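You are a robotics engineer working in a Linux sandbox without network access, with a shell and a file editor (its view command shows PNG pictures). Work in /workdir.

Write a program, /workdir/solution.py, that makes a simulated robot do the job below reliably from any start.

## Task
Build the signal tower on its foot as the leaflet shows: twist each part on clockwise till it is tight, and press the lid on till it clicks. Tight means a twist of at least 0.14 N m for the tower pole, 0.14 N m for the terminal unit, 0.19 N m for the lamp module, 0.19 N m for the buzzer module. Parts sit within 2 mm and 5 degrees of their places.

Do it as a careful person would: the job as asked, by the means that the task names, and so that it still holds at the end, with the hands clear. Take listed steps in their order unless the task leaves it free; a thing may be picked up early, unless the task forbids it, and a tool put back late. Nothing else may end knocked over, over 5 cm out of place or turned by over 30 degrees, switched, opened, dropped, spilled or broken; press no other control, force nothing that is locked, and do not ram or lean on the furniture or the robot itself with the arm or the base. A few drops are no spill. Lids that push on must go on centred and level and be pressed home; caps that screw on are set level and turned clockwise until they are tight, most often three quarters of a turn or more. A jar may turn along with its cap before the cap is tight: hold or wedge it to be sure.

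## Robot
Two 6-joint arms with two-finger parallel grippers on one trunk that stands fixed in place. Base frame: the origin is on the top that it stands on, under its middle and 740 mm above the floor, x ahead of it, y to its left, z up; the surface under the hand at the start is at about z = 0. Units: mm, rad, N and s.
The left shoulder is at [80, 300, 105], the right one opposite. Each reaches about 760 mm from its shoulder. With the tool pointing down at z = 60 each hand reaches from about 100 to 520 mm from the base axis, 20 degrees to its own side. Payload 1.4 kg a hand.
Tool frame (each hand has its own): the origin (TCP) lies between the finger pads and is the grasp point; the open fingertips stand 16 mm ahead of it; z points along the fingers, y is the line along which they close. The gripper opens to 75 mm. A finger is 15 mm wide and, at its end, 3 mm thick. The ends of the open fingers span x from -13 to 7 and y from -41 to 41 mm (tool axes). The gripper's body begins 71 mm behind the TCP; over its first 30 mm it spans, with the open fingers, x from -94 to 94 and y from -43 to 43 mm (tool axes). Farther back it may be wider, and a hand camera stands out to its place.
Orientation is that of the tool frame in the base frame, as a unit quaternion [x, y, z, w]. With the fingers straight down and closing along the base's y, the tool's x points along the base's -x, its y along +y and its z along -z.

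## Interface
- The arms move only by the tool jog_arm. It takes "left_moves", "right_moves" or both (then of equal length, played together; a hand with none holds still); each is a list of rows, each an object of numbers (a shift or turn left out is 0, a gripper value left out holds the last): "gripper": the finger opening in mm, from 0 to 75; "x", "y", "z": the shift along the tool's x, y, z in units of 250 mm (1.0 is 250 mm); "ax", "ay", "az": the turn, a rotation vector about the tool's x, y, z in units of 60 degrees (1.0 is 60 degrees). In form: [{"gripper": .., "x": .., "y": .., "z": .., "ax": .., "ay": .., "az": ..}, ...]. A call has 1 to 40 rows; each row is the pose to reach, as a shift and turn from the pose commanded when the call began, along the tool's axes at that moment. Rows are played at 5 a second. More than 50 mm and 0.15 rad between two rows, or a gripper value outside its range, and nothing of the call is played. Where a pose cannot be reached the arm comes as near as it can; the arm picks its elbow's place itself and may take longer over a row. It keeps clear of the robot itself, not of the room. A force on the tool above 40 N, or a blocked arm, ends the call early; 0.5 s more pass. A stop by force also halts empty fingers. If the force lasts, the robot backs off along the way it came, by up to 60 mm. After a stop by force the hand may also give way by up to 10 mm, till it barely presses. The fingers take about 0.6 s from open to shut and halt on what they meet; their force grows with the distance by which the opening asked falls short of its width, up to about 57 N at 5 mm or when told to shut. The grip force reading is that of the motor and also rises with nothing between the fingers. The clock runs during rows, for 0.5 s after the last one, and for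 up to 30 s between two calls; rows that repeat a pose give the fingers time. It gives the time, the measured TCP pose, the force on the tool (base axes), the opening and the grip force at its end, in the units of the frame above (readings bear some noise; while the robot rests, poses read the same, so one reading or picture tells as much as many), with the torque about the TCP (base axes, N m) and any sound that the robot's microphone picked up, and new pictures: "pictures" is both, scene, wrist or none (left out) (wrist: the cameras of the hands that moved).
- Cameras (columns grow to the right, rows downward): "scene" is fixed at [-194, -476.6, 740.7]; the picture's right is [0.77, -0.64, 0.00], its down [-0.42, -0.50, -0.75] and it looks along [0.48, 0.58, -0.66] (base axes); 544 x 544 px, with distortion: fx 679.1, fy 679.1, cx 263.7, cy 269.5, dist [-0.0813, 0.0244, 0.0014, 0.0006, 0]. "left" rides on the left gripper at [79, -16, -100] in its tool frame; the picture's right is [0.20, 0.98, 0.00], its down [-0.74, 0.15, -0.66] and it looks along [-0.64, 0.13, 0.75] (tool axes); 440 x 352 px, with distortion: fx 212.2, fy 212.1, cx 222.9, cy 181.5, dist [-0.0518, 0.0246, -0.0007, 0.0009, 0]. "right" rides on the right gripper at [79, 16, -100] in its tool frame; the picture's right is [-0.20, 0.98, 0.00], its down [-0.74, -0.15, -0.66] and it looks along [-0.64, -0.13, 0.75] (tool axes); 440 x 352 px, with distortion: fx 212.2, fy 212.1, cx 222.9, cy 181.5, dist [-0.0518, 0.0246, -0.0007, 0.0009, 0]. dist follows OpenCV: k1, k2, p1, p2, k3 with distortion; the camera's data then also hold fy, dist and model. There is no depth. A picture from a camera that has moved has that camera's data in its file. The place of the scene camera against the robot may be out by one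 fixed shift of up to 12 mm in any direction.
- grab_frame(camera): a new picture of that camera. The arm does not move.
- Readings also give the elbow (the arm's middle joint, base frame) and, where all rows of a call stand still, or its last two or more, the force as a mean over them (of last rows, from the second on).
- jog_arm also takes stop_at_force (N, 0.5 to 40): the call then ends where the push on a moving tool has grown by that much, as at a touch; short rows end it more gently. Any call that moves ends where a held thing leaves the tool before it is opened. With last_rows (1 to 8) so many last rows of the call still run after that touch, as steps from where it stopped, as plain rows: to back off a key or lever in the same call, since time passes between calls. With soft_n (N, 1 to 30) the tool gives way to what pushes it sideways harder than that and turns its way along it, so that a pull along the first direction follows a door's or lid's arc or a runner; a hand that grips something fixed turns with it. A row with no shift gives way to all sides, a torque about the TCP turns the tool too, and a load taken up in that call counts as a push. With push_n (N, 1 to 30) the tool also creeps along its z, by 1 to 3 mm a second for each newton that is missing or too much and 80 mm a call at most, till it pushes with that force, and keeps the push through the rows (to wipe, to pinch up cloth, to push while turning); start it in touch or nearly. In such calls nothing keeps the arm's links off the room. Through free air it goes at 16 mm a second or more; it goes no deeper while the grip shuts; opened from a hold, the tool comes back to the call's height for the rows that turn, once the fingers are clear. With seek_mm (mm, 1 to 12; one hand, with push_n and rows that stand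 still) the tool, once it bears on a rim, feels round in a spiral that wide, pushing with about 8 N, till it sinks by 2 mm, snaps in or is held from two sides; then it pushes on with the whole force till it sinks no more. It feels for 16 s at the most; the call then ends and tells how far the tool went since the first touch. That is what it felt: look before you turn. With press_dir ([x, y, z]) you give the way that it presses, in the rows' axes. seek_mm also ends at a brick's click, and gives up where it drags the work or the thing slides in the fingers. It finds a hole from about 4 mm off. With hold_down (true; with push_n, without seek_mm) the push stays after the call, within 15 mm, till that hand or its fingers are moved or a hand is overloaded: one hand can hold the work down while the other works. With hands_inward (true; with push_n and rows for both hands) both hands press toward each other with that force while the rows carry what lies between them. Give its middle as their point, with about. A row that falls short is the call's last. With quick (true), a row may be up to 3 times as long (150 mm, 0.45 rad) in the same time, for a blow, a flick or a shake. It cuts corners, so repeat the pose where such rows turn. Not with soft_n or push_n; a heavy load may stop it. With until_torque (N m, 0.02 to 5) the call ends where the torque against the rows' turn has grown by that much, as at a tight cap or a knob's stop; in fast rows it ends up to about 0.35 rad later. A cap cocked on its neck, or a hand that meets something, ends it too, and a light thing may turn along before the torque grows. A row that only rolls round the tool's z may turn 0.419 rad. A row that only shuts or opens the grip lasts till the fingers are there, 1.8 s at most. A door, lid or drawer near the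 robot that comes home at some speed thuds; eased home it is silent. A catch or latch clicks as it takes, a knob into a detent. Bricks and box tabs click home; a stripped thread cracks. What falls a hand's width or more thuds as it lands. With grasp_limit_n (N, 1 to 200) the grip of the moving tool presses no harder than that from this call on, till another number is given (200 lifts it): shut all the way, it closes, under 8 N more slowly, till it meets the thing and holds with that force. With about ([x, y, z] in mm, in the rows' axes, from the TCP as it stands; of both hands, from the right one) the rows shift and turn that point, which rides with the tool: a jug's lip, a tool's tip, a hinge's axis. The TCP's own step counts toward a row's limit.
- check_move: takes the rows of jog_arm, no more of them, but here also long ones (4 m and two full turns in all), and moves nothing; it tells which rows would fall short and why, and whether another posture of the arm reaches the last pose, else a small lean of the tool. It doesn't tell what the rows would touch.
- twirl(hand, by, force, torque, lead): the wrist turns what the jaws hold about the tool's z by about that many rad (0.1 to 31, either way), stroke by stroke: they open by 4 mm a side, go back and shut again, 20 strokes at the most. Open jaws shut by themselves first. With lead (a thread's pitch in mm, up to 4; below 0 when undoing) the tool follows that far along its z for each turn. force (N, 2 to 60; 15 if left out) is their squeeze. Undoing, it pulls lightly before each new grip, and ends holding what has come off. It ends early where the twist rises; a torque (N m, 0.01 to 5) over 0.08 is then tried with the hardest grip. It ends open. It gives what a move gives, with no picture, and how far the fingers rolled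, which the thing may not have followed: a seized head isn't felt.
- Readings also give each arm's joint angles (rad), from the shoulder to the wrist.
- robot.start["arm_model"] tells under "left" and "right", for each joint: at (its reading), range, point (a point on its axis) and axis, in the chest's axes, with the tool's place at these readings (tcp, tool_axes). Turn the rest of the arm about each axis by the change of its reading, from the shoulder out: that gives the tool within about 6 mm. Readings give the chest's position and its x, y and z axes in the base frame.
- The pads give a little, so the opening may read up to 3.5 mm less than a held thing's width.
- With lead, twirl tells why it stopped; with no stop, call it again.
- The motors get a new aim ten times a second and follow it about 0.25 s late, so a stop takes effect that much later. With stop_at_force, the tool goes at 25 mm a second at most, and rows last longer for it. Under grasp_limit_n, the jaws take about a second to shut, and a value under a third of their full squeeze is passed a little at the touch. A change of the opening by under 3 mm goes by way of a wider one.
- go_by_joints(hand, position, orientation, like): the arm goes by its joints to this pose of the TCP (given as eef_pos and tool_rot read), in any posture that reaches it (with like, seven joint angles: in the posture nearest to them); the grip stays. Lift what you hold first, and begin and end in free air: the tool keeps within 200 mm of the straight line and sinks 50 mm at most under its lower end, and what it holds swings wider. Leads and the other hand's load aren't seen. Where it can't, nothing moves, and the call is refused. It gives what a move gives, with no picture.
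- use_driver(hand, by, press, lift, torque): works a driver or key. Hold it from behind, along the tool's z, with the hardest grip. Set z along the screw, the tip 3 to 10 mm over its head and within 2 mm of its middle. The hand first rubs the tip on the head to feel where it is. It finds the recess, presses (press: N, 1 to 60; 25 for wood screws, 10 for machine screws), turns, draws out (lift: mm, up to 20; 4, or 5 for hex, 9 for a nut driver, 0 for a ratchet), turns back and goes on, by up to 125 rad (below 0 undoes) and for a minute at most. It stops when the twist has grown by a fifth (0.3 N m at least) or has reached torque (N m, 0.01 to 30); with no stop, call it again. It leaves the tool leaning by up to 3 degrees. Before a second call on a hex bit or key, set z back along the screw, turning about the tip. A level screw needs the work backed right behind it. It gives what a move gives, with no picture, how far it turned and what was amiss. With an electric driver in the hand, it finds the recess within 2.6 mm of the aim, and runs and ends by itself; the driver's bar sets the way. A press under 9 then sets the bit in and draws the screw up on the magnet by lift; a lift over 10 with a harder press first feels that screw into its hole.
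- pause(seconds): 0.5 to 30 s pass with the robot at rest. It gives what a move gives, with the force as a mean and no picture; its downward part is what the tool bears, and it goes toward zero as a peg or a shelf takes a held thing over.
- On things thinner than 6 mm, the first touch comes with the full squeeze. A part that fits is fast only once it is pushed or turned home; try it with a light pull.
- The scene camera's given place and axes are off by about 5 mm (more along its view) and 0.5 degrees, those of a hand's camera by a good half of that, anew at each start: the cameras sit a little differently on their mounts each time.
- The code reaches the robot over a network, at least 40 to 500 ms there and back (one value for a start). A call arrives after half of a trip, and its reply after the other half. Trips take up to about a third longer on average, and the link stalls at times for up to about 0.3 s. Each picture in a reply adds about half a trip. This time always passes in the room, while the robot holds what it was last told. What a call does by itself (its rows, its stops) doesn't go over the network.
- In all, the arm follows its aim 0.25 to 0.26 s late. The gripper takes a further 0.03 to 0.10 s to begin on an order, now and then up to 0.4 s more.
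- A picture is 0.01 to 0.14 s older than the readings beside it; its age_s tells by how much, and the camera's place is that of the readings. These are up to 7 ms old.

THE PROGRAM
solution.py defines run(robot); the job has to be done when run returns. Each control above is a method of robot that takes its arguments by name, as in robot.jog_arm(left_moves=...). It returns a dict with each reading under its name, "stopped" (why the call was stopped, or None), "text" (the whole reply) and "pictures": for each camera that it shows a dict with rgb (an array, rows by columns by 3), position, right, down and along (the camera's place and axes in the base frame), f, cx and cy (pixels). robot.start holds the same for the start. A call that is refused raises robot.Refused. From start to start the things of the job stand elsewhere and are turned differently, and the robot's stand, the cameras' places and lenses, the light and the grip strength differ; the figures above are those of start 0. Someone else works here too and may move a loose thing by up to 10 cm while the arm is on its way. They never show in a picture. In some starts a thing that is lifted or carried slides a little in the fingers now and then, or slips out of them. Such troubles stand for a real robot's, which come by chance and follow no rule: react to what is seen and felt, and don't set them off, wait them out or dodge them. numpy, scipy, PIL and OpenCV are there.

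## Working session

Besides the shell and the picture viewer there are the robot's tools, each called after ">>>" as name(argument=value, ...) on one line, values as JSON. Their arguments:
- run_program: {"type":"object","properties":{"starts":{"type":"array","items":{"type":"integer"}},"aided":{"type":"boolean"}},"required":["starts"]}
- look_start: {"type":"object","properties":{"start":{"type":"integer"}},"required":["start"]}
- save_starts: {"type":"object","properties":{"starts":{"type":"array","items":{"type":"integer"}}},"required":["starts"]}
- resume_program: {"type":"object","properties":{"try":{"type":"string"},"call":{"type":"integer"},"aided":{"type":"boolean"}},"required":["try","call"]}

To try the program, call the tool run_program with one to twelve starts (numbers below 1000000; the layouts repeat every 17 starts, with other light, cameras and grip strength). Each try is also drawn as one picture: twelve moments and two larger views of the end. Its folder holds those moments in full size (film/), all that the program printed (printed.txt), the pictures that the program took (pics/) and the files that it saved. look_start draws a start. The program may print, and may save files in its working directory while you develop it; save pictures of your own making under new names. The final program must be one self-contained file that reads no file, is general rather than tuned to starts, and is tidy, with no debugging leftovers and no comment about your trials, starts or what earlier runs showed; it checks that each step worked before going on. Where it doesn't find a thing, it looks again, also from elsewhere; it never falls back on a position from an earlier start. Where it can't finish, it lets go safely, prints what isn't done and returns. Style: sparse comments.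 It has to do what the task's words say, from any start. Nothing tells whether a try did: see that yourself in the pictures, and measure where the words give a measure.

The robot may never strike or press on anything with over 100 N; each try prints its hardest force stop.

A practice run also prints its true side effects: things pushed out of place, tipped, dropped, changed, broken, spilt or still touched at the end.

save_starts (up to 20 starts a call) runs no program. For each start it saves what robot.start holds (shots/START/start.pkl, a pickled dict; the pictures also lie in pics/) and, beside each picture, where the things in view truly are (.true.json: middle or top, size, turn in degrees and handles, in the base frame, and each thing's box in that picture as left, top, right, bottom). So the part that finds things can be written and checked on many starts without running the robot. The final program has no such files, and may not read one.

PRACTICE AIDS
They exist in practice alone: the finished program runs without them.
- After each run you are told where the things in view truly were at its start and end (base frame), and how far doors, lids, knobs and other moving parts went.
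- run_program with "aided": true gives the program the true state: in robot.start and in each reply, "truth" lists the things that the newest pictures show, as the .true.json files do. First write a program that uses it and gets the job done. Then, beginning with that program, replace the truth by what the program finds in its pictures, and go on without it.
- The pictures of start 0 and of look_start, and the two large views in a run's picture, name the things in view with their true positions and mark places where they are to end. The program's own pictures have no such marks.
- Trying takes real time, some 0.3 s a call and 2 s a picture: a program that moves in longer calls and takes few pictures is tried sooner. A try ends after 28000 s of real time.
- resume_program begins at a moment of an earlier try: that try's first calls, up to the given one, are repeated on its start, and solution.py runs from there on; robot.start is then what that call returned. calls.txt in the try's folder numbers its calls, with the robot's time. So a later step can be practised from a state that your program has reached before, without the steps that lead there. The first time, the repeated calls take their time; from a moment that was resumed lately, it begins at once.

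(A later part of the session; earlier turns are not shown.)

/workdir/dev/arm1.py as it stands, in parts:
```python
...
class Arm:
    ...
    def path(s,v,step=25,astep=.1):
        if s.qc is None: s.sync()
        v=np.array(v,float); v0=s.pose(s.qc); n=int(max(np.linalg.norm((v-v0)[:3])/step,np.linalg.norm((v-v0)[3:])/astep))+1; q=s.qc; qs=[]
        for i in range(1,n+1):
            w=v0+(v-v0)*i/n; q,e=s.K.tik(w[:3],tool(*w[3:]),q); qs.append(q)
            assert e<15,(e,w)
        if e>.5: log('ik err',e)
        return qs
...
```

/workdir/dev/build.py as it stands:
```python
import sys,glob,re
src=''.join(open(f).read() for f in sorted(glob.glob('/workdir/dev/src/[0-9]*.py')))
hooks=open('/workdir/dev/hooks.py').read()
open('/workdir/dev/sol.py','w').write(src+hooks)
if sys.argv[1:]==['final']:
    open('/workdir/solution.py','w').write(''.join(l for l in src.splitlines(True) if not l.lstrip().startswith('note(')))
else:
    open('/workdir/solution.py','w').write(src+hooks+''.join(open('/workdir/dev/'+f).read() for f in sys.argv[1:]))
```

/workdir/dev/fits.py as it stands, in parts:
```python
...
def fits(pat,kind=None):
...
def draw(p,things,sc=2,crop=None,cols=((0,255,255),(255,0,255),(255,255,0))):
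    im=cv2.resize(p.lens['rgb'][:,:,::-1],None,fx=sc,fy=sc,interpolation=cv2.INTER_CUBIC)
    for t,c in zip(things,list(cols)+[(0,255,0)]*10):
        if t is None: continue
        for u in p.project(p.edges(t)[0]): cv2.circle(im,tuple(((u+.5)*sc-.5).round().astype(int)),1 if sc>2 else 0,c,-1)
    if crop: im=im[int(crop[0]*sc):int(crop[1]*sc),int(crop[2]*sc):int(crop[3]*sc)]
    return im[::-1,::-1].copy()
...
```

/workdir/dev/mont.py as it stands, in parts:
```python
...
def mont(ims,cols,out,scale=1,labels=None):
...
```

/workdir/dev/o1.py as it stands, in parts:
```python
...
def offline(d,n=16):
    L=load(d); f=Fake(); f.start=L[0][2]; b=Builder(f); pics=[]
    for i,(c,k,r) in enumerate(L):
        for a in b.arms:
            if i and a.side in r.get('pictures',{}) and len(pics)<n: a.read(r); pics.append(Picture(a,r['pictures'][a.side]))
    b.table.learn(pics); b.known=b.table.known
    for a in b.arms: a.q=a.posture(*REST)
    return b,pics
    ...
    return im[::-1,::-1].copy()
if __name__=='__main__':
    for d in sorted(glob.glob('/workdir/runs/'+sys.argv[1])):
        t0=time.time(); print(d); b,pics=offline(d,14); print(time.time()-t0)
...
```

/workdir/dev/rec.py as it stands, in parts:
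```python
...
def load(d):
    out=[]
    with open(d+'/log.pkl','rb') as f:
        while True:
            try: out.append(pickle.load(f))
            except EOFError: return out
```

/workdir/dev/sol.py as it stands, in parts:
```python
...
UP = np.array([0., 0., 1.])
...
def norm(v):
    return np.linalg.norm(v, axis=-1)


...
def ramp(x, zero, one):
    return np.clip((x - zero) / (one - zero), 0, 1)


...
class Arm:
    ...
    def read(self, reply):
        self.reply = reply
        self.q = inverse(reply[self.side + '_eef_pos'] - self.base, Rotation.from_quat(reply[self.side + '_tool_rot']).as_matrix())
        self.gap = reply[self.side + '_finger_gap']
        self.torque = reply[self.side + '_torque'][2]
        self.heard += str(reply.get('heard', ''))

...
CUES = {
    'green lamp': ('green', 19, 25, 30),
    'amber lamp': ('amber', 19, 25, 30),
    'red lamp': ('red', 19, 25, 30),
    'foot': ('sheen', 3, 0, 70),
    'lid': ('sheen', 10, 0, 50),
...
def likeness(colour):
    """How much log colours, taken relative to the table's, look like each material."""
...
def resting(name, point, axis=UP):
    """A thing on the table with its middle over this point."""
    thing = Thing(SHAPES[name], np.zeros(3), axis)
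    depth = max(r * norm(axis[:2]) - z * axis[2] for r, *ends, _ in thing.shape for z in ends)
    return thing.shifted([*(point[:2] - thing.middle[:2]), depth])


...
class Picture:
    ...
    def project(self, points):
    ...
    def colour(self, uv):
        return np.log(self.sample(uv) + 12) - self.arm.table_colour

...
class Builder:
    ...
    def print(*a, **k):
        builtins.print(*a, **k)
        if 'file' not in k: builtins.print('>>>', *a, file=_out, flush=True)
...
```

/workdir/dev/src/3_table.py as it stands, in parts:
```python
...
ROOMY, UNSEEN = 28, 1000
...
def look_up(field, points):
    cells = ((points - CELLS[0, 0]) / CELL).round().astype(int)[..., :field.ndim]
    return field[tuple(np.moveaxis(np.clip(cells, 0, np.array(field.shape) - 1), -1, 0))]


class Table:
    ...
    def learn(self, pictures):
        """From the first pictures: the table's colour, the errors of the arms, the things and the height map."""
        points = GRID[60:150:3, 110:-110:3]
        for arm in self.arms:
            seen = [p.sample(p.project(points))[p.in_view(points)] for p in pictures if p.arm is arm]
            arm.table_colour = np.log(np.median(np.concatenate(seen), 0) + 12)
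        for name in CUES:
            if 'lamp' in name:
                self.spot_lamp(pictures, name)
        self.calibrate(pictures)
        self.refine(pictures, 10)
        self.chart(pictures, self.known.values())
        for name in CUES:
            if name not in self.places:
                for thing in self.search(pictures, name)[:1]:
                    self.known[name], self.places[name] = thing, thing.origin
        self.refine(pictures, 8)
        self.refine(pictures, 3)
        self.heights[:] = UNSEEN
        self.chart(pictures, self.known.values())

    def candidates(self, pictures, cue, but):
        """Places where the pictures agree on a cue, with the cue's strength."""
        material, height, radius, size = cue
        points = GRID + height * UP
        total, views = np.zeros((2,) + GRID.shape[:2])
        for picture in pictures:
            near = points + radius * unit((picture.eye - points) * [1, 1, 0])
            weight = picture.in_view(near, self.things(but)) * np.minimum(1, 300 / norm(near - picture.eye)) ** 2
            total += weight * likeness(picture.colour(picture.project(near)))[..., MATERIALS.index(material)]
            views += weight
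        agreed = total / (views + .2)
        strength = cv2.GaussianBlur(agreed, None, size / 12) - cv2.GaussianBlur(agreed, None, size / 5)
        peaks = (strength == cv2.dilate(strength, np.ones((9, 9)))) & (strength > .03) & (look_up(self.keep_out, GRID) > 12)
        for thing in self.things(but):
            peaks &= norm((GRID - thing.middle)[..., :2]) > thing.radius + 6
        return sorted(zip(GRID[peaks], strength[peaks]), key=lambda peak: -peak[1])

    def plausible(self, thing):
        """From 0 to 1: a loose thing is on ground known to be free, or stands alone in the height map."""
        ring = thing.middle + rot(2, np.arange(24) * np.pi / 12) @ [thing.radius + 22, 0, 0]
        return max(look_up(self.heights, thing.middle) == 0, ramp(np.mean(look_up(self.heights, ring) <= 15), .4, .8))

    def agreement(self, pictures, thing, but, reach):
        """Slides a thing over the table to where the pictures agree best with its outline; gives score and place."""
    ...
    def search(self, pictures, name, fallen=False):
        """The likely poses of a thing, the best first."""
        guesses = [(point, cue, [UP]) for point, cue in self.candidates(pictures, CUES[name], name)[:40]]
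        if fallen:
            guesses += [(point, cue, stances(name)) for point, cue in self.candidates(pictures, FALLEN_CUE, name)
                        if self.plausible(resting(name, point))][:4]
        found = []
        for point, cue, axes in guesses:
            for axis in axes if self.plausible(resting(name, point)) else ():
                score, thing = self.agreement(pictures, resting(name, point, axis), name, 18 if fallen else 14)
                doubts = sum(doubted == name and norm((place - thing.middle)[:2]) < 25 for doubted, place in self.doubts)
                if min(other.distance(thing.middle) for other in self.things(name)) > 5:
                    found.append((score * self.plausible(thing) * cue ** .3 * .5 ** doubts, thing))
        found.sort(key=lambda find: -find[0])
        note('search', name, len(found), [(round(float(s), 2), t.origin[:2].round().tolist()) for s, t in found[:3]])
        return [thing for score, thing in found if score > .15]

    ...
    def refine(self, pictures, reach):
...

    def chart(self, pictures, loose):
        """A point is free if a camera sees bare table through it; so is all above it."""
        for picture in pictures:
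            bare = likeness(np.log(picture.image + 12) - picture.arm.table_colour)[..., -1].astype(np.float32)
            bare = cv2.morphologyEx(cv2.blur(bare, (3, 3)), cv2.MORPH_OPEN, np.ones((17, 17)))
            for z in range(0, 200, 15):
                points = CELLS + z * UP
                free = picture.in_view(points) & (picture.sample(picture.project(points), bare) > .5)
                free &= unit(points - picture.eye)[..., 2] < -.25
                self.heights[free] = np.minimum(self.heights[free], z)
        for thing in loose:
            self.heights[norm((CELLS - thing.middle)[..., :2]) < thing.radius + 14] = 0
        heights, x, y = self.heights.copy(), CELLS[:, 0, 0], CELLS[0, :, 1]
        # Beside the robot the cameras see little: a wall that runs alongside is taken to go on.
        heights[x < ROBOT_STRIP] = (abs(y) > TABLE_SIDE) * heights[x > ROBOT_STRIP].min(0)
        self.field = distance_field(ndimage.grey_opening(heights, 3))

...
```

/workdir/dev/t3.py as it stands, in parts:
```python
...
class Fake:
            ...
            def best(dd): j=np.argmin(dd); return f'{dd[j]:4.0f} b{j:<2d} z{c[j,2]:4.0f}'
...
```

>>> run_program(starts=[30,35,36,38,39,40,41,42], aided=true)

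```text
start 30: the program ran to its end; ended at 242 s after 82 calls; force stops 0; side effects: none; picture: runs/039_start30/film.png
truly, at the start (base frame, mm): tower pole middle [256.0, -258.0, 30.0], turned 128.0 degrees; terminal unit middle [393.0, 217.0, 21.0], turned 178.0 degrees; lamp module middle [381.0, 127.0, 21.0], turned 115.0 degrees; lamp module middle [127.0, 171.0, 21.0], turned 93.0 degrees; lamp module middle [278.0, -73.0, 21.0], turned 179.0 degrees; buzzer module middle [276.0, 176.0, 21.0], turned -126.0 degrees; tower lid middle [405.0, -157.0, 8.0], turned 73.0 degrees; small maze ring middle [456.0, -411.0, 9.0], turned -30.0 degrees; ring binder middle [530.0, 520.0, 159.0], turned -90.0 degrees; clear cover middle [295.0, -530.0, 22.0], turned -70.0 degrees; cover rest middle [295.0, -530.0, 6.0], turned -90.0 degrees; brass nut middle [445.0, -550.0, 8.0], turned -90.0 degrees; leaflet middle [564.0, 7.0, 133.0], turned -88.0 degrees
truly, at the end (base frame, mm): tower pole middle [256.0, -258.0, 30.0], turned 128.0 degrees; terminal unit middle [393.0, 217.0, 21.0], turned 178.0 degrees; lamp module middle [381.0, 127.0, 21.0], turned 115.0 degrees; lamp module middle [127.0, 171.0, 21.0], turned 93.0 degrees; lamp module middle [278.0, -73.0, 21.0], turned 179.0 degrees; buzzer module middle [276.0, 176.0, 21.0], turned -126.0 degrees; tower lid middle [405.0, -157.0, 8.0], turned 73.0 degrees; clear cover middle [295.0, -530.0, 22.0], turned -70.0 degrees; cover rest middle [295.0, -530.0, 6.0], turned -90.0 degrees; small maze ring middle [456.0, -411.0, 9.0], turned -30.0 degrees; leaflet middle [564.0, 7.0, 133.0], turned -88.0 degrees; brass nut middle [445.0, -550.0, 8.0], turned -90.0 degrees; ring binder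 middle [530.0, 520.0, 159.0], turned -90.0 degrees

start 35: the program ran to its end; ended at 194 s after 72 calls; force stops 0; side effects: none; picture: runs/039_start35/film.png
truly, at the start (base frame, mm): tower pole middle [295.0, 113.0, 30.0], turned 90.0 degrees; terminal unit middle [399.0, 113.0, 21.0], turned -137.0 degrees; lamp module middle [381.0, -103.0, 21.0], turned 7.0 degrees; lamp module middle [307.0, 273.0, 21.0], turned -107.0 degrees; lamp module middle [176.0, -68.0, 21.0], turned 80.0 degrees; buzzer module middle [296.0, 17.0, 21.0], turned -41.0 degrees; tower lid middle [278.0, -200.0, 8.0], turned 53.0 degrees; ring binder middle [530.0, 420.0, 159.0], turned -90.0 degrees; leaflet middle [569.0, -128.0, 133.0], turned -86.0 degrees; small maze ring middle [456.0, -511.0, 9.0], turned -30.0 degrees; clear cover middle [295.0, -630.0, 22.0], turned -70.0 degrees; cover rest middle [295.0, -630.0, 6.0], turned -90.0 degrees
truly, at the end (base frame, mm): tower pole middle [295.0, 113.0, 30.0], turned 90.0 degrees; terminal unit middle [399.0, 113.0, 21.0], turned -137.0 degrees; lamp module middle [381.0, -103.0, 21.0], turned 7.0 degrees; lamp module middle [307.0, 273.0, 21.0], turned -107.0 degrees; lamp module middle [176.0, -68.0, 21.0], turned 80.0 degrees; buzzer module middle [296.0, 17.0, 21.0], turned -41.0 degrees; tower lid middle [278.0, -200.0, 8.0], turned 53.0 degrees; clear cover middle [295.0, -630.0, 22.0], turned -70.0 degrees; cover rest middle [295.0, -630.0, 6.0], turned -90.0 degrees; ring binder middle [530.0, 420.0, 159.0], turned -90.0 degrees; leaflet middle [569.0, -128.0, 133.0], turned -86.0 degrees; small maze ring middle [456.0, -511.0, 9.0], turned -30.0 degrees; brass nut middle [445.0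, -650.0, 8.0], turned -90.0 degrees

start 36: the program ran to its end; ended at 178 s after 71 calls; force stops 0; side effects: none; picture: runs/039_start36/film.png
truly, at the start (base frame, mm): tower pole middle [363.0, -34.0, 30.0], turned 38.0 degrees; terminal unit middle [386.0, 69.0, 21.0], turned -154.0 degrees; lamp module middle [386.0, -150.0, 21.0], turned 62.0 degrees; lamp module middle [399.0, 399.0, 21.0], turned 96.0 degrees; lamp module middle [197.0, 101.0, 21.0], turned 58.0 degrees; buzzer module middle [322.0, 296.0, 21.0], turned -48.0 degrees; tower lid middle [245.0, 14.0, 8.0], turned -13.0 degrees; small maze ring middle [456.0, -311.0, 9.0], turned -30.0 degrees; leaflet middle [573.0, 220.0, 133.0], turned -89.0 degrees; brass nut middle [445.0, -450.0, 8.0], turned -90.0 degrees; clear cover middle [295.0, -430.0, 22.0], turned -70.0 degrees; cover rest middle [295.0, -430.0, 6.0], turned -90.0 degrees; ring binder middle [530.0, 620.0, 159.0], turned -90.0 degrees; leaflet middle [591.0, -680.0, 133.0], turned -90.0 degrees
truly, at the end (base frame, mm): tower pole middle [363.0, -34.0, 30.0], turned 38.0 degrees; terminal unit middle [386.0, 69.0, 21.0], turned -154.0 degrees; lamp module middle [386.0, -150.0, 21.0], turned 62.0 degrees; lamp module middle [399.0, 399.0, 21.0], turned 96.0 degrees; lamp module middle [197.0, 101.0, 21.0], turned 58.0 degrees; buzzer module middle [322.0, 296.0, 21.0], turned -48.0 degrees; tower lid middle [245.0, 14.0, 8.0], turned -13.0 degrees; clear cover middle [295.0, -430.0, 22.0], turned -70.0 degrees; cover rest middle [295.0, -430.0, 6.0], turned -90.0 degrees; leaflet middle [573.0, 220.0, 133.0], turned -89.0 degrees; small maze ring middle [456.0, -311.0, 9.0], turned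 -30.0 degrees; brass nut middle [445.0, -450.0, 8.0], turned -90.0 degrees

start 38: the program ran to its end; ended at 477 s after 143 calls; force stops 0; side effects: none; picture: runs/039_start38/film.png
truly, at the start (base frame, mm): tower pole middle [364.0, 139.0, 30.0], turned 175.0 degrees; terminal unit middle [191.0, 201.0, 21.0], turned -37.0 degrees; lamp module middle [254.0, -162.0, 21.0], turned 96.0 degrees; lamp module middle [402.0, 421.0, 21.0], turned -147.0 degrees; lamp module middle [152.0, 42.0, 21.0], turned 82.0 degrees; buzzer module middle [313.0, 279.0, 21.0], turned -17.0 degrees; tower lid middle [319.0, -10.0, 8.0], turned 120.0 degrees; small maze ring middle [456.0, -311.0, 9.0], turned -30.0 degrees; brass nut middle [445.0, -450.0, 8.0], turned -90.0 degrees; clear cover middle [295.0, -430.0, 22.0], turned -70.0 degrees; cover rest middle [295.0, -430.0, 6.0], turned -90.0 degrees; leaflet middle [516.0, 113.0, 133.0], turned -87.0 degrees; ring binder middle [530.0, 620.0, 159.0], turned -90.0 degrees; leaflet middle [591.0, -680.0, 133.0], turned -90.0 degrees
truly, at the end (base frame, mm): tower pole middle [364.0, 139.0, 30.0], turned 175.0 degrees; terminal unit middle [191.0, 201.0, 21.0], turned -37.0 degrees; lamp module middle [254.0, -162.0, 21.0], turned 96.0 degrees; lamp module middle [152.0, 42.0, 21.0], turned 82.0 degrees; buzzer module middle [313.0, 279.0, 21.0], turned -17.0 degrees; tower lid middle [319.0, -10.0, 8.0], turned 120.0 degrees; clear cover middle [295.0, -430.0, 22.0], turned -70.0 degrees; cover rest middle [295.0, -430.0, 6.0], turned -90.0 degrees; brass nut middle [445.0, -450.0, 8.0], turned -90.0 degrees; small maze ring middle [456.0, -311.0, 9.0], turned -30.0 degrees; leaflet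 middle [516.0, 113.0, 133.0], turned -87.0 degrees

start 39: the program ran to its end; ended at 186 s after 71 calls; force stops 0; side effects: none; picture: runs/039_start39/film.png
truly, at the start (base frame, mm): tower pole middle [181.0, -69.0, 30.0], turned -115.0 degrees; terminal unit middle [221.0, 58.0, 21.0], turned -106.0 degrees; lamp module middle [303.0, -70.0, 21.0], turned 169.0 degrees; lamp module middle [190.0, 284.0, 21.0], turned -102.0 degrees; lamp module middle [350.0, 34.0, 21.0], turned 43.0 degrees; buzzer module middle [299.0, 300.0, 21.0], turned -63.0 degrees; tower lid middle [426.0, 221.0, 8.0], turned -38.0 degrees; small maze ring middle [456.0, -261.0, 9.0], turned -30.0 degrees; brass nut middle [445.0, -400.0, 8.0], turned -90.0 degrees; clear cover middle [295.0, -380.0, 22.0], turned -70.0 degrees; cover rest middle [295.0, -380.0, 6.0], turned -90.0 degrees; leaflet middle [587.0, 303.0, 133.0], turned -90.0 degrees; leaflet middle [591.0, -630.0, 133.0], turned -90.0 degrees; ring binder middle [530.0, 670.0, 159.0], turned -90.0 degrees
truly, at the end (base frame, mm): tower pole middle [181.0, -69.0, 30.0], turned -115.0 degrees; terminal unit middle [221.0, 58.0, 21.0], turned -106.0 degrees; lamp module middle [303.0, -70.0, 21.0], turned 169.0 degrees; lamp module middle [190.0, 284.0, 21.0], turned -102.0 degrees; lamp module middle [423.0, 60.0, 21.0], turned 41.0 degrees; buzzer module middle [299.0, 300.0, 21.0], turned -63.0 degrees; tower lid middle [426.0, 221.0, 8.0], turned -38.0 degrees; clear cover middle [295.0, -380.0, 22.0], turned -70.0 degrees; cover rest middle [295.0, -380.0, 6.0], turned -90.0 degrees; brass nut middle [445.0, -400.0, 8.0], turned -90.0 degrees; small maze ring middle [456.0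, -261.0, 9.0], turned -30.0 degrees

start 40: the program ran to its end; ended at 199 s after 79 calls; force stops 0; side effects: none; picture: runs/039_start40/film.png
truly, at the start (base frame, mm): tower pole middle [210.0, 176.0, 30.0], turned 45.0 degrees; terminal unit middle [187.0, -38.0, 21.0], turned -28.0 degrees; lamp module middle [289.0, -190.0, 21.0], turned -85.0 degrees; lamp module middle [355.0, 76.0, 21.0], turned -76.0 degrees; lamp module middle [138.0, -184.0, 21.0], turned 28.0 degrees; buzzer module middle [201.0, 85.0, 21.0], turned 19.0 degrees; tower lid middle [370.0, -215.0, 8.0], turned -98.0 degrees; small maze ring middle [456.0, -411.0, 9.0], turned -30.0 degrees; ring binder middle [530.0, 520.0, 159.0], turned -90.0 degrees; clear cover middle [295.0, -530.0, 22.0], turned -70.0 degrees; cover rest middle [295.0, -530.0, 6.0], turned -90.0 degrees; brass nut middle [445.0, -550.0, 8.0], turned -90.0 degrees; leaflet middle [539.0, -9.0, 133.0], turned -89.0 degrees
truly, at the end (base frame, mm): tower pole middle [210.0, 176.0, 30.0], turned 45.0 degrees; terminal unit middle [187.0, -38.0, 21.0], turned -28.0 degrees; lamp module middle [289.0, -190.0, 21.0], turned -85.0 degrees; lamp module middle [355.0, 76.0, 21.0], turned -76.0 degrees; lamp module middle [138.0, -184.0, 21.0], turned 28.0 degrees; buzzer module middle [201.0, 85.0, 21.0], turned 19.0 degrees; tower lid middle [370.0, -215.0, 8.0], turned -98.0 degrees; leaflet middle [539.0, -9.0, 133.0], turned -89.0 degrees; ring binder middle [530.0, 520.0, 159.0], turned -90.0 degrees; small maze ring middle [456.0, -411.0, 9.0], turned -30.0 degrees

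start 41: the program ran to its end; ended at 170 s after 71 calls; force stops 0; side effects: none; picture: runs/039_start41/film.png
truly, at the start (base frame, mm): tower pole middle [420.0, -118.0, 30.0], turned 174.0 degrees; terminal unit middle [127.0, 148.0, 21.0], turned -41.0 degrees; lamp module middle [353.0, -83.0, 21.0], turned 7.0 degrees; lamp module middle [297.0, 283.0, 21.0], turned 129.0 degrees; lamp module middle [178.0, -146.0, 21.0], turned 45.0 degrees; buzzer module middle [249.0, 28.0, 21.0], turned 67.0 degrees; tower lid middle [210.0, 126.0, 8.0], turned 88.0 degrees; small maze ring middle [456.0, -311.0, 9.0], turned -30.0 degrees; leaflet middle [510.0, 206.0, 133.0], turned -90.0 degrees; brass nut middle [445.0, -450.0, 8.0], turned -90.0 degrees; clear cover middle [295.0, -430.0, 22.0], turned -70.0 degrees; cover rest middle [295.0, -430.0, 6.0], turned -90.0 degrees; ring binder middle [530.0, 620.0, 159.0], turned -90.0 degrees; leaflet middle [591.0, -680.0, 133.0], turned -90.0 degrees
truly, at the end (base frame, mm): tower pole middle [420.0, -118.0, 30.0], turned 174.0 degrees; terminal unit middle [127.0, 148.0, 21.0], turned -41.0 degrees; lamp module middle [353.0, -83.0, 21.0], turned 7.0 degrees; lamp module middle [297.0, 283.0, 21.0], turned 129.0 degrees; lamp module middle [178.0, -146.0, 21.0], turned 45.0 degrees; buzzer module middle [249.0, 28.0, 21.0], turned 67.0 degrees; tower lid middle [210.0, 126.0, 8.0], turned 88.0 degrees; clear cover middle [295.0, -430.0, 22.0], turned -70.0 degrees; cover rest middle [295.0, -430.0, 6.0], turned -90.0 degrees; small maze ring middle [456.0, -311.0, 9.0], turned -30.0 degrees; brass nut middle [445.0, -450.0, 8.0], turned -90.0 degrees; leaflet middle [510.0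, 206.0, 133.0], turned -90.0 degrees

start 42: the program ran to its end; ended at 237 s after 81 calls; force stops 0; side effects: none; picture: runs/039_start42/film.png
truly, at the start (base frame, mm): tower pole middle [146.0, -43.0, 30.0], turned -86.0 degrees; terminal unit middle [330.0, 218.0, 21.0], turned 45.0 degrees; lamp module middle [235.0, -336.0, 21.0], turned -1.0 degrees; lamp module middle [307.0, 57.0, 21.0], turned -26.0 degrees; lamp module middle [302.0, -188.0, 21.0], turned -13.0 degrees; buzzer module middle [23.0, 104.0, 21.0], turned -36.0 degrees; tower lid middle [207.0, -137.0, 8.0], turned 108.0 degrees; ring binder middle [480.0, 470.0, 159.0], turned -90.0 degrees; small maze ring middle [406.0, -461.0, 9.0], turned -30.0 degrees; leaflet middle [522.0, 1.0, 133.0], turned -91.0 degrees; clear cover middle [245.0, -580.0, 22.0], turned -70.0 degrees; cover rest middle [245.0, -580.0, 6.0], turned -90.0 degrees
truly, at the end (base frame, mm): tower pole middle [146.0, -43.0, 30.0], turned -86.0 degrees; terminal unit middle [330.0, 218.0, 21.0], turned 45.0 degrees; lamp module middle [235.0, -336.0, 21.0], turned -1.0 degrees; lamp module middle [307.0, 57.0, 21.0], turned -26.0 degrees; lamp module middle [302.0, -188.0, 21.0], turned -13.0 degrees; buzzer module middle [23.0, 104.0, 21.0], turned -36.0 degrees; tower lid middle [207.0, -137.0, 8.0], turned 108.0 degrees; clear cover middle [245.0, -580.0, 22.0], turned -70.0 degrees; cover rest middle [245.0, -580.0, 6.0], turned -90.0 degrees; small maze ring middle [406.0, -461.0, 9.0], turned -30.0 degrees; ring binder middle [480.0, 470.0, 159.0], turned -90.0 degrees; leaflet middle [522.0, 1.0, 133.0], turned -91.0 degrees; brass nut middle [395.0, -600.0, 8.0], turned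 -90.0 degrees
```

```bash
cd /workdir && for d in runs/039_*; do echo == $d; grep -aE "identify|FOUND|>>>" $d/notes.txt | sed -E 's/, \[[-0-9., ]*\]\)/)/g; s/\.0//g' | awk '/identify/{printf "%s\n",substr($0,1,110)} !/identify/{print "      " substr($0,1,80)}' | grep -av "FOUND.* \[-\?0\. *-\?0\. *1\.\]" ; done | head -90; grep -a "search pole" runs/039_*/notes.txt | grep -a "\[3[0-9]\] search" | cut -c1-140
```

```text
== runs/039_start30
[46] identify pole [(04, [284, 21, 46])]
[55] identify pole [(0.63, [241, -258, 29]), (0.23, [284, 21, 46])]
[64] identify buzzer [(0.58, [260, 178, 20]), (0.58, [259, 178, 20]), (0.47, [259, 178, 21])]
[73] identify lid [(0.81, [389, -156, 7]), (0.81, [390, -156, 7]), (0.72, [387, -158, 7])]
[82] identify terminal unit [(0.75, [377, 220, 21]), (0.75, [377, 219, 21]), (0.54, [379, 220, 21])]
== runs/039_start35
[46] identify pole [(0.51, [296, 112, 29]), (0.18, [302, -81, 46])]
[55] identify buzzer [(0.61, [298, 16, 20]), (0.61, [298, 17, 20]), (0.47, [294, 14, 21])]
      [55] FOUND buzzer [0.41 0.15 0.  ] [ 0. -0.  1.]
[63] identify lid [(0.82, [279, -201, 7]), (0.82, [279, -201, 7]), (0.72, [277, -201, 7])]
[72] identify terminal unit [(0.72, [402, 113, 21]), (0.72, [401, 114, 21]), (0.51, [405, 112, 21])]
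== runs/039_start36
[46] identify pole [(0.52, [356, -34, 29]), (0.25, [295, 121, 46])]
[54] identify buzzer [(0.59, [317, 298, 20]), (0.59, [317, 299, 20]), (0.44, [315, 299, 21])]
[63] identify lid [(0.78, [239, 14, 7]), (0.78, [239, 14, 7]), (0.69, [239, 16, 7])]
[71] identify terminal unit [(0.77, [381, 71, 21]), (0.77, [381, 72, 21]), (0.5, [385, 69, 21])]
== runs/039_start38
[46] identify pole [(0.39, [369, 142, 29]), (0.17, [303, 124, 46])]
[55] identify pole [(0.36, [444, -69, 12]), (0.36, [444, -81, 29]), (0.33, [452, -87, 29])]
[65] identify pole [(0.19, [303, 124, 46])]
[73] identify pole [(0.19, [303, 124, 46])]
[81] identify pole [(0.4, [449, -461, 12]), (0.37, [443, -461, 12]), (0.32, [449, -461, 12])]
[91] identify pole [(0.19, [303, 124, 46])]
[99] identify pole [(0.26, [433, -449, 12]), (0.23, [433, -443, 12]), (0.19, [303, 124, 46])]
[104] identify pole [(0.2, [303, 124, 46])]
[108] identify pole [(0.2, [303, 124, 46])]
[113] identify pole [(0.2, [303, 124, 46])]
[118] identify pole [(0.2, [303, 124, 46])]
      [118] >>> pole it is nowhere to be seen
[127] identify buzzer [(0.47, [317, 284, 20]), (0.47, [318, 283, 20]), (0.33, [314, 285, 21])]
[135] identify lid [(0.76, [323, -7, 7]), (0.76, [324, -5, 7]), (0.66, [319, -5, 7])]
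[143] identify terminal unit [(0.73, [194, 204, 21]), (0.73, [194, 204, 21]), (0.46, [196, 208, 21])]
== runs/039_start39
[46] identify pole [(0.54, [175, -66, 29]), (0.12, [294, 173, 46])]
[55] identify buzzer [(0.58, [293, 302, 20]), (0.57, [293, 303, 20]), (0.49, [293, 303, 21])]
      [55] FOUND buzzer [ 15 -11  0.  ] [ 0. -0.  1.]
[63] identify lid [(0.79, [419, 224, 7]), (0.79, [420, 223, 7]), (0.71, [416, 223, 7])]
[71] identify terminal unit [(0.78, [215, 60, 21]), (0.78, [214, 59, 21]), (0.54, [215, 60, 21])]
== runs/039_start40
[46] identify pole [(0.36, [461, 151, 29]), (0.32, [440, 152, 29]), (0.29, [427, 152, 29])]
[54] identify pole [(0.63, [195, 175, 29]), (0.31, [287, 21, 46])]
[62] identify buzzer [(0.61, [187, 84, 20]), (0.61, [188, 85, 20]), (0.48, [184, 87, 21])]
      [62] FOUND buzzer [ 0.2  -1.84  0.  ] [ 0. -0.  1.]
[71] identify lid [(0.85, [358, -213, 7]), (0.85, [359, -213, 7]), (0.75, [358, -213, 7])]
[79] identify terminal unit [(0.82, [174, -37, 21]), (0.82, [173, -37, 21]), (0.6, [173, -33, 21])]
== runs/039_start41
[46] identify pole [(0.59, [422, -117, 29]), (0.15, [301, 121, 46])]
[54] identify buzzer [(0.53, [249, 28, 20]), (0.53, [250, 27, 20]), (0.42, [249, 30, 21])]
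[63] identify lid [(0.67, [210, 127, 7]), (0.67, [210, 127, 7]), (0.57, [208, 127, 7])]
[71] identify terminal unit [(0.67, [127, 146, 21]), (0.67, [126, 147, 21]), (0.46, [130, 147, 21])]
== runs/039_start42
[47] identify pole [(0.11, [252, -25, 46])]
[55] identify pole [(0.67, [145, -38, 29]), (0.66, [146, -40, 29]), (0.54, [148, -38, 29])]
[63] identify buzzer [(0.66, [22, 109, 20]), (0.66, [22, 108, 20]), (0.51, [21, 108, 20])]
[72] identify lid [(0.82, [209, -134, 7]), (0.82, [210, -134, 7]), (0.72, [208, -134, 7])]
      [72] FOUND lid [-0.3  -1.66  0.  ] [ 0. -0.  1.]
[81] identify terminal unit [(0.8, [332, 225, 21]), (0.8, [332, 225, 21]), (0.59, [334, 223, 21])]
runs/039_start30/notes.txt:[38] search pole 31 [(0.32, [240.0, -257.0]), (0.25, [-42.0, -28.0]), (0.21, [197.0, -612.0])]
runs/039_start35/notes.txt:[38] search pole 32 [(0.33, [296.0, 113.0]), (0.18, [479.0, 62.0]), (0.17, [254.0, -498.0])]
runs/039_start36/notes.txt:[38] search pole 31 [(0.33, [357.0, -31.0]), (0.26, [493.0, 25.0]), (0.23, [442.0, -448.0])]
runs/039_start38/notes.txt:[38] search pole 30 [(0.26, [367.0, 145.0]), (0.21, [456.0, -86.0]), (0.2, [450.0, -447.0])]
runs/039_start39/notes.txt:[38] search pole 31 [(0.42, [175.0, -65.0]), (0.25, [503.0, 109.0]), (0.23, [444.0, -401.0])]
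runs/039_start40/notes.txt:[38] search pole 32 [(0.42, [195.0, 175.0]), (0.3, [127.0, -188.0]), (0.26, [440.0, 153.0])]
runs/039_start41/notes.txt:[38] search pole 29 [(0.35, [422.0, -117.0]), (0.21, [431.0, 14.0]), (0.18, [212.0, -534.0])]
runs/039_start42/notes.txt:[38] search pole 29 [(0.44, [148.0, -38.0]), (0.27, [444.0, 173.0]), (0.2, [458.0, 165.0])]
```

```bash
cd /workdir && grep -a "known" runs/039_start40/notes.txt | cut -c1-300; grep -a "\[38\] search" runs/039_start40/notes.txt | cut -c1-150; cd dev; cat > d7.py <<'E'
from fits import *
ims=[]
for run,pos,nmax in (('039_start38',(369,142),46),('039_start35',(296,112),46),('039_start36',(356,-34),46)):
  for f in fits(run,'look'):
    if f['n']>nmax: break
    p=f['p']; t=resting('pole',np.array(pos)); u=np.clip(p.project(t.middle).round().astype(int),50,[390,300])
    ims.append(cv2.resize(draw(p,[],3,(u[1]-50,u[1]+50,u[0]-50,u[0]+50)),(300,300),interpolation=3))
mont(ims,4,'/workdir/dev/v.png',1,list(range(12)))
E
rm -f v.png; python3 d7.py
```

```text
[38] known {'green lamp': [277.0, -190.0], 'amber lamp': [342.0, 77.0], 'red lamp': [532.0, 144.0], 'foot': [287.0, 21.0], 'lid': [358.0, -214.0], 'buzzer': [187.0, 86.0], 'terminal unit': [174.0, -38.0], 'pole': [196.0, 176.0]}
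[38] search foot 27 [(0.63, [286.0, 22.0]), (0.22, [358.0, -226.0]), (0.21, [164.0, -21.0])]
[38] search lid 34 [(0.67, [357.0, -212.0]), (0.36, [188.0, 87.0]), (0.36, [128.0, -170.0])]
[38] search buzzer 34 [(0.43, [186.0, 86.0]), (0.4, [126.0, -182.0]), (0.25, [173.0, -34.0])]
[38] search terminal unit 33 [(0.55, [175.0, -36.0]), (0.4, [125.0, -180.0]), (0.23, [-54.0, 12.0])]
[38] search pole 32 [(0.42, [195.0, 175.0]), (0.3, [127.0, -188.0]), (0.26, [440.0, 153.0])]
```

View /workdir/dev/v.png

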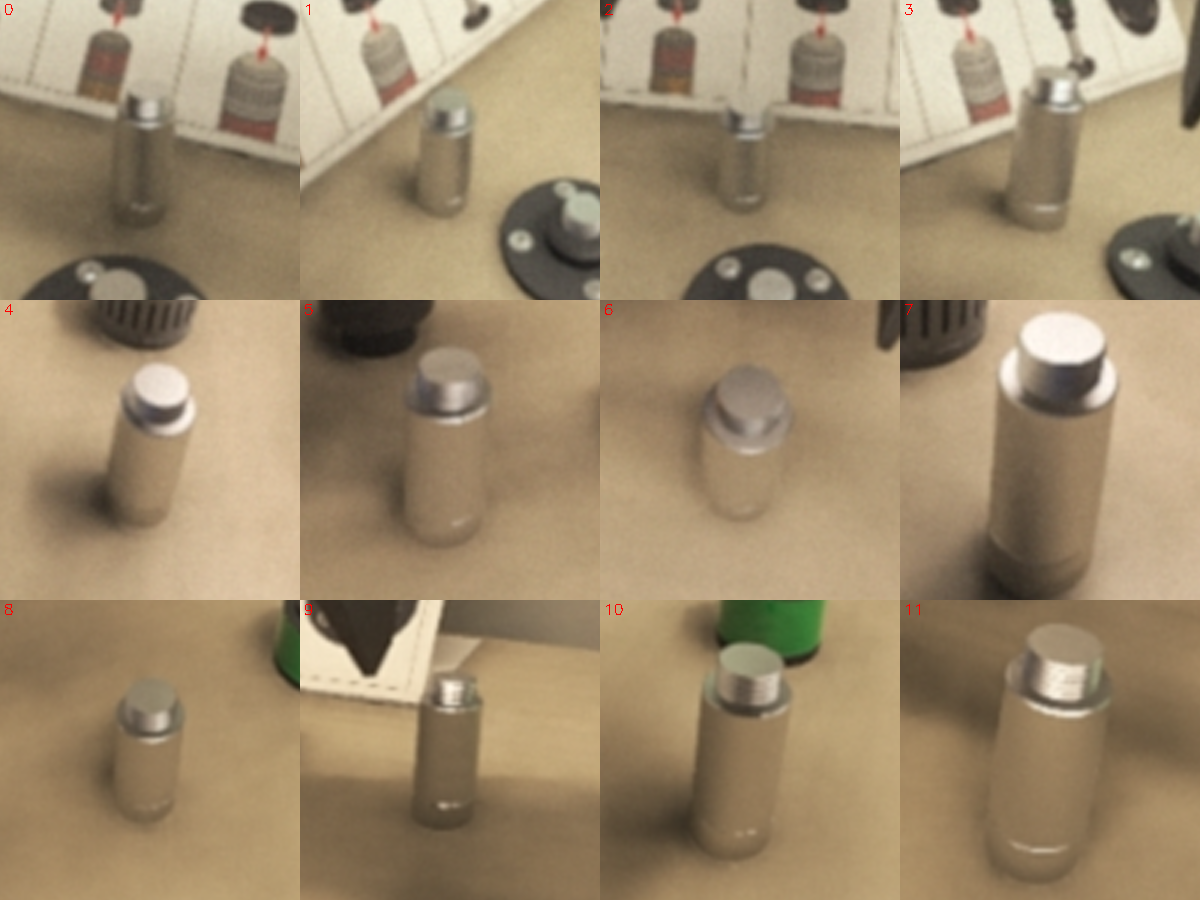

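```bash
cd /workdir && cat dev/all.sh && python3 - <<'E'
p='dev/src/3_table.py'; s=open(p).read()
a=s.index('        self.chart(pictures, self.known.values())'); b=s.index('    def candidates')
s=s[:a]+'''        self.known, self.places = {}, {}
        self.chart(pictures)
        for name in CUES:
            for thing in self.search(pictures, name)[:1]:
                self.known[name], self.places[name] = thing, thing.origin
                self.chart([], [thing])
        self.refine(pictures, 8)
        self.refine(pictures, 3)
        self.heights[:] = UNSEEN
        self.chart(pictures, self.known.values())

'''+s[b:]
s=s.replace("def chart(self, pictures, loose):","def chart(self, pictures, loose=()):")
s=s.replace('''        """From 0 to 1: a loose thing is on ground known to be free, or stands alone in the height map."""''','''        """From 0 to 1: a loose thing stands alone in the height map, or has fallen on ground known to be free."""''')
s=s.replace('''        return max(look_up(self.heights, thing.middle) == 0, ramp(np.mean(look_up(self.heights, ring) <= 15), .4, .8))''','''        fallen = thing.axis[2] < .5 and look_up(self.heights, thing.middle) == 0
        return max(fallen, ramp(np.mean(look_up(self.heights, ring) <= 15), .4, .9))''')
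s=s.replace("if self.plausible(resting(name, point))][:4]","if self.plausible(resting(name, point, -UP))][:4]")
s=s.replace('''        found = []
        for point, cue, axes in guesses:
            for axis in axes if self.plausible(resting(name, point)) else ():
                score, thing = self.agreement(pictures, resting(name, point, axis), name, 18 if fallen else 14)
''','''        found = []
        for point, cue, axes in guesses:
            for thing in filter(self.plausible, (resting(name, point, axis) for axis in axes)):
                score, thing = self.agreement(pictures, thing, name, 18 if fallen else 14)
''')
open(p,'w').write(s)
E
python3 dev/build.py; cat > dev/e1.py <<'E'
import sys,glob,os; sys.path.insert(0,'/workdir/dev')
from o1 import *
from multiprocessing import Pool
KEY=lambda n:{'pole': 'tower pole', 'lid': 'tower lid', 'buzzer': 'buzzer module'}.get(n, 'lamp module' if 'lamp' in n else n)
DIRS=[d for p in ('021_*','022_*','036_*','037_*','038_*','039_*') for d in sorted(glob.glob('/workdir/runs/'+p))]
def one(d):
    log={}
    sol.note=lambda *a,**k: a[0]=='search' and log.__setitem__(a[1],a[3])
    b,pics=offline(d,14 if d[14:17] in('021','022') else 16); TT=load(d)[0][2].get('truth') or []
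    row=[]
    for n in CUES:
        L=log.get(n,[]); best=L[0] if L else (0,[0,0]); second=max([s for s,p in L if norm(np.subtract(p,best[1]))>40],default=0)
        T=[t for t in TT if t['name']==KEY(n)]; err=min([norm((b.known[n].origin-t['centre'])[:2]) for t in T],default=-1) if n in b.known else 999
        row.append(f"{best[0]:.2f}/{second:.2f}"+('!%d'%err if err>25 else ''))
    for a in b.arms: a.robot=a.reply=None
    b.failures=None
    pickle.dump((b,pics),open('/tmp/sv_'+d[14:]+'.pkl','wb'))
    return d[14:]+' '+' '.join(row)
if __name__=='__main__':
    dirs=[d for p in sys.argv[1:] for d in sorted(glob.glob('/workdir/runs/'+p))] or DIRS
    with Pool(2) as P:
        for r in P.imap(one,dirs): print(r,flush=True)
E
cd dev; export OMP_NUM_THREADS=1 OPENBLAS_NUM_THREADS=1; time python3 e1.py | sed 's/0\././g'
```

```text
export OMP_NUM_THREADS=1 OPENBLAS_NUM_THREADS=1; cd /workdir/dev
(python3 $1 '021*start[12][0-4789]' > /tmp/a.txt 2>&1 &  python3 $1 '021*start2[56]' > /tmp/b.txt 2>&1; python3 $1 '022*' >> /tmp/b.txt 2>&1; wait); cat /tmp/a.txt /tmp/b.txt
021_start17 .52/.00 .49/.05 .37/.03 .60/.20 .63/.31 .38/.28 .43/.22 .42/.19
021_start18 .50/.00 .41/.07 .38/.04 .56/.27 .61/.39 .33/.15 .38/.16 .27/.15
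021_start19 .51/.00 .42/.07 .37/.00 .57/.26 .60/.38 .24/.12 .49/.19 .31/.19
021_start20 .41/.00 .42/.07 .40/.02 .56/.18 .55/.29 .29/.20 .45/.15 .38/.16
021_start21 .36/.00 .41/.06 .39/.04 .56/.21 .63/.33 .32/.25 .43/.18 .26/.16
021_start22 .48/.00 .37/.09 .45/.00 .61/.25 .66/.35 .37/.27 .49/.20 .41/.20
021_start23 .43/.00 .42/.07 .22/.00 .56/.18 .62/.25 .36/.17 .43/.12 .35/.15
021_start24 .53/.00 .45/.06 .37/.08 .59/.17 .61/.29 .42/.32 .39/.20 .37/.22
021_start25 .44/.00 .46/.08 .42/.02 .62/.30 .63/.38 .37/.14 .51/.14 .41/.17
021_start26 .52/.00 .45/.08 .44/.02 .62/.33 .68/.40 .34/.10 .53/.19 .41/.22
021_start27 .48/.00 .47/.07 .38/.04 .61/.21 .63/.37 .42/.34 .38/.17 .30/.18
021_start28 .51/.00 .39/.07 .42/.03 .61/.22 .68/.29 .39/.26 .28/.15 .28/.19
022_start29 .52/.00 .46/.07 .42/.02 .62/.24 .70/.39 .36/.24 .53/.21 .40/.24
022_start30 .52/.00 .15/.07 .44/.04 .64/.29 .66/.38 .38/.15 .46/.21 .31/.28
022_start31 .47/.00 .25/.05 .41/.04 .62/.34 .67/.42 .27/.13 .45/.19 .35/.23
022_start32 .51/.00 .47/.06 .42/.03 .67/.32 .66/.47 .41/.17 .60/.23 .40/.23
022_start33 .49/.00 .44/.07 .43/.00!132 .65/.31 .67/.43 .43/.16 .48/.21 .35/.24
036_start10 .46/.00 .44/.07 .38/.02 .62/.20 .63/.35 .42/.30 .42/.19 .27/.16
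036_start16 .48/.00 .42/.06 .42/.00 .62/.28 .65/.38 .40/.13 .44/.21 .34/.19
036_start2 .49/.00 .39/.07 .38/.01 .61/.27 .61/.41 .34/.11 .51/.20 .30/.22
036_start6 .47/.00 .45/.07 .25/.00 .59/.21 .68/.34 .40/.23 .51/.16 .37/.28
036_start8 .46/.00 .44/.06 .41/.02 .61/.26 .62/.37 .32/.15 .49/.19 .37/.18
036_start9 .52/.00 .42/.07 .42/.01 .63/.32 .61/.42 .38/.13 .51/.20 .42/.24
037_start0 .53/.00 .47/.07 .40/.03 .62/.23 .69/.35 .44/.29 .48/.23 .45/.21
037_start12 .52/.00 .44/.06 .44/.04 .59/.23 .66/.40 .30/.23 .53/.22 .38/.23
037_start14 .46/.00 .23/.05 .42/.03 .61/.32 .68/.45 .33/.15 .54/.21 .35/.21
037_start3 .45/.00 .46/.06 .41/.02 .65/.21 .66/.36 .40/.24 .50/.13 .46/.18
038_start12 .53/.00 .46/.06 .43/.04 .61/.23 .66/.40 .30/.22 .53/.23 .39/.22
038_start3 .47/.00 .46/.06 .40/.02 .64/.21 .65/.37 .39/.24 .52/.13 .42/.18
039_start30 .52/.00 .20/.06 .43/.03 .64/.29 .64/.38 .39/.13 .51/.23 .32/.25
039_start35 .52/.00 .45/.08 .40/.02 .59/.27 .63/.39 .37/.17 .42/.23 .33/.17
039_start36 .52/.00 .41/.07 .37/.02 .60/.29 .65/.42 .35/.11 .51/.21 .33/.23
039_start38 .47/.00 .36/.06 .41/.05 .56/.21 .64/.30 .34/.23 .44/.16 .26/.20
039_start39 .50/.00 .37/.08 .46/.00 .62/.24 .66/.36 .39/.24 .54/.15 .42/.23
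039_start40 .52/.00 .47/.09 .25/.04 .63/.22 .71/.36 .43/.25 .55/.20 .42/.23
039_start41 .48/.00 .41/.06 .36/.05 .52/.16 .56/.25 .36/.13 .26/.14 .35/.18
039_start42 .45/.00 .48/.07 .44/.02 .63/.31 .65/.45 .38/.14 .54/.14 .44/.23
real	6m23.366s
user	11m57.467s
sys	0m18.921s
```

```bash
cd /workdir/dev; cat > e2.py <<'E'
import sys,glob; sys.path.insert(0,'/workdir/dev')
from o1 import *
from multiprocessing import Pool
sol.note=lambda *a,**k: None
def resp(c0,zero=0):
    def response(self, uv, normal, material):
        deep, inner, outer, far = (self.colour(uv + d * normal) for d in (-3, -1.2, 1.2, 3))
        step = inner - outer - .4 * (deep - far)
        contrast = norm(step) + 1.5 * norm(np.diff(step, axis=-1))
        fits = np.maximum(*(likeness(c)[..., np.arange(len(material)), material] for c in (inner, deep)))
        if zero: fits=fits*(1-zero+zero*likeness(far)[...,-1])
        return contrast ** 2 / (contrast ** 2 + c0) * fits
    return response
def one(f):
    b,pics=pickle.load(open(f,'rb')); T=b.table; true=T.known['pole'].origin; out=[]
    C=[(p,c) for p,c in T.candidates(pics,CUES['pole'],'pole')[:40] if T.plausible(resting('pole',p))>0 and p[0]>-10]
    Picture.response=resp(.03)
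    R=[(T.agreement(pics,resting('pole',p),'pole',14),c) for p,c in C]
    R=sorted(R,key=lambda r:-r[0][0]*r[1]**.3*T.plausible(r[0][1]))[:8]
    for (s,t),c in R:
        row=[norm(t.origin-true)<15,*t.origin[:2],c,T.plausible(t)]
        for c0,z in ((.03,0),(.01,0),(.004,0),(.03,.7),(.01,.7),(.01,1)):
            Picture.response=resp(c0,z); row.append(T.agreement(pics,t,'pole',4)[0])
        out.append(row)
    return np.array(out)
if __name__=='__main__':
    F=sorted(glob.glob('/tmp/sv_*.pkl'))
    with Pool(2) as P: R=P.map(one,F)
    pickle.dump((F,R),open('/tmp/e2.pkl','wb'))
E
cat > e3.py <<'E'
import pickle,numpy as np
np.set_printoptions(suppress=True,precision=2,linewidth=200)
F,R=pickle.load(open('/tmp/e2.pkl','rb'))
for k in range(5,R[0].shape[1]):
  for e in (0,.3,.6):
    S=[r[:,k]*r[:,3]**e*r[:,4] for r in R]
    t=np.array([s[r[:,0]>0].max() for s,r in zip(S,R)]); f=np.array([s[r[:,0]==0].max() for s,r in zip(S,R)])
    print(k,e,'true min %.2f med %.2f false max %.2f med %.2f'%(t.min(),np.median(t),f.max(),np.median(f)),np.sort(t/f)[:6])
for f,r in zip(F,R):
    s=r[:,5]*r[:,3]**.3*r[:,4]; i=np.where(r[:,0]==0,s,0).argmax()
    if s[i]/s[r[:,0]>0].max()>.68: print(f[8:-4],r[r[:,0]>0][0,1:],r[i,1:])
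E
export OMP_NUM_THREADS=1 OPENBLAS_NUM_THREADS=1; time python3 e2.py; python3 e3.py
```

```text
5 0 true min 0.38 med 0.49 false max 0.42 med 0.34 [1.12 1.16 1.17 1.19 1.21 1.24]
5 0.3 true min 0.27 med 0.38 false max 0.25 med 0.21 [1.33 1.46 1.5  1.5  1.51 1.54]
5 0.6 true min 0.18 med 0.29 false max 0.17 med 0.12 [1.56 1.64 1.74 1.82 1.82 1.83]
6 0 true min 0.54 med 0.66 false max 0.52 med 0.45 [1.21 1.23 1.29 1.3  1.33 1.33]
6 0.3 true min 0.39 med 0.51 false max 0.33 med 0.27 [1.44 1.51 1.52 1.57 1.61 1.62]
6 0.6 true min 0.23 med 0.38 false max 0.24 med 0.16 [1.61 1.69 1.72 1.81 1.86 1.9 ]
7 0 true min 0.66 med 0.77 false max 0.62 med 0.53 [1.2  1.25 1.26 1.27 1.27 1.28]
7 0.3 true min 0.45 med 0.59 false max 0.41 med 0.32 [1.47 1.49 1.5  1.53 1.53 1.55]
7 0.6 true min 0.28 med 0.44 false max 0.30 med 0.20 [1.57 1.6  1.67 1.67 1.71 1.83]
8 0 true min 0.27 med 0.39 false max 0.30 med 0.23 [1.06 1.27 1.3  1.37 1.4  1.41]
8 0.3 true min 0.18 med 0.30 false max 0.18 med 0.14 [1.25 1.34 1.48 1.68 1.68 1.71]
8 0.6 true min 0.11 med 0.23 false max 0.11 med 0.08 [1.42 1.47 1.55 1.99 2.02 2.03]
9 0 true min 0.40 med 0.53 false max 0.38 med 0.30 [1.22 1.33 1.4  1.42 1.44 1.44]
9 0.3 true min 0.24 med 0.40 false max 0.23 med 0.18 [1.41 1.43 1.47 1.7  1.73 1.83]
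9 0.6 true min 0.15 med 0.31 false max 0.16 med 0.11 [1.49 1.54 1.68 2.02 2.08 2.16]
10 0 true min 0.30 med 0.48 false max 0.33 med 0.24 [1.23 1.26 1.29 1.47 1.47 1.47]
10 0.3 true min 0.18 med 0.36 false max 0.20 med 0.15 [1.33 1.35 1.45 1.74 1.78 1.95]
10 0.6 true min 0.11 med 0.28 false max 0.12 med 0.09 [1.41 1.42 1.7  2.06 2.14 2.31]
022_start31 [ 358.   -135.      0.43    1.      0.44    0.62    0.74    0.35    0.51    0.47] [ 433.   -500.      0.2     1.      0.38    0.51    0.62    0.23    0.32    0.25]
039_start38 [369.   143.     0.31   1.     0.38   0.55   0.67   0.27   0.4    0.35] [ 450.   -445.      0.18    1.      0.34    0.45    0.53    0.25    0.33    0.28]
real	0m55.249s
user	1m40.583s
sys	0m1.796s
```

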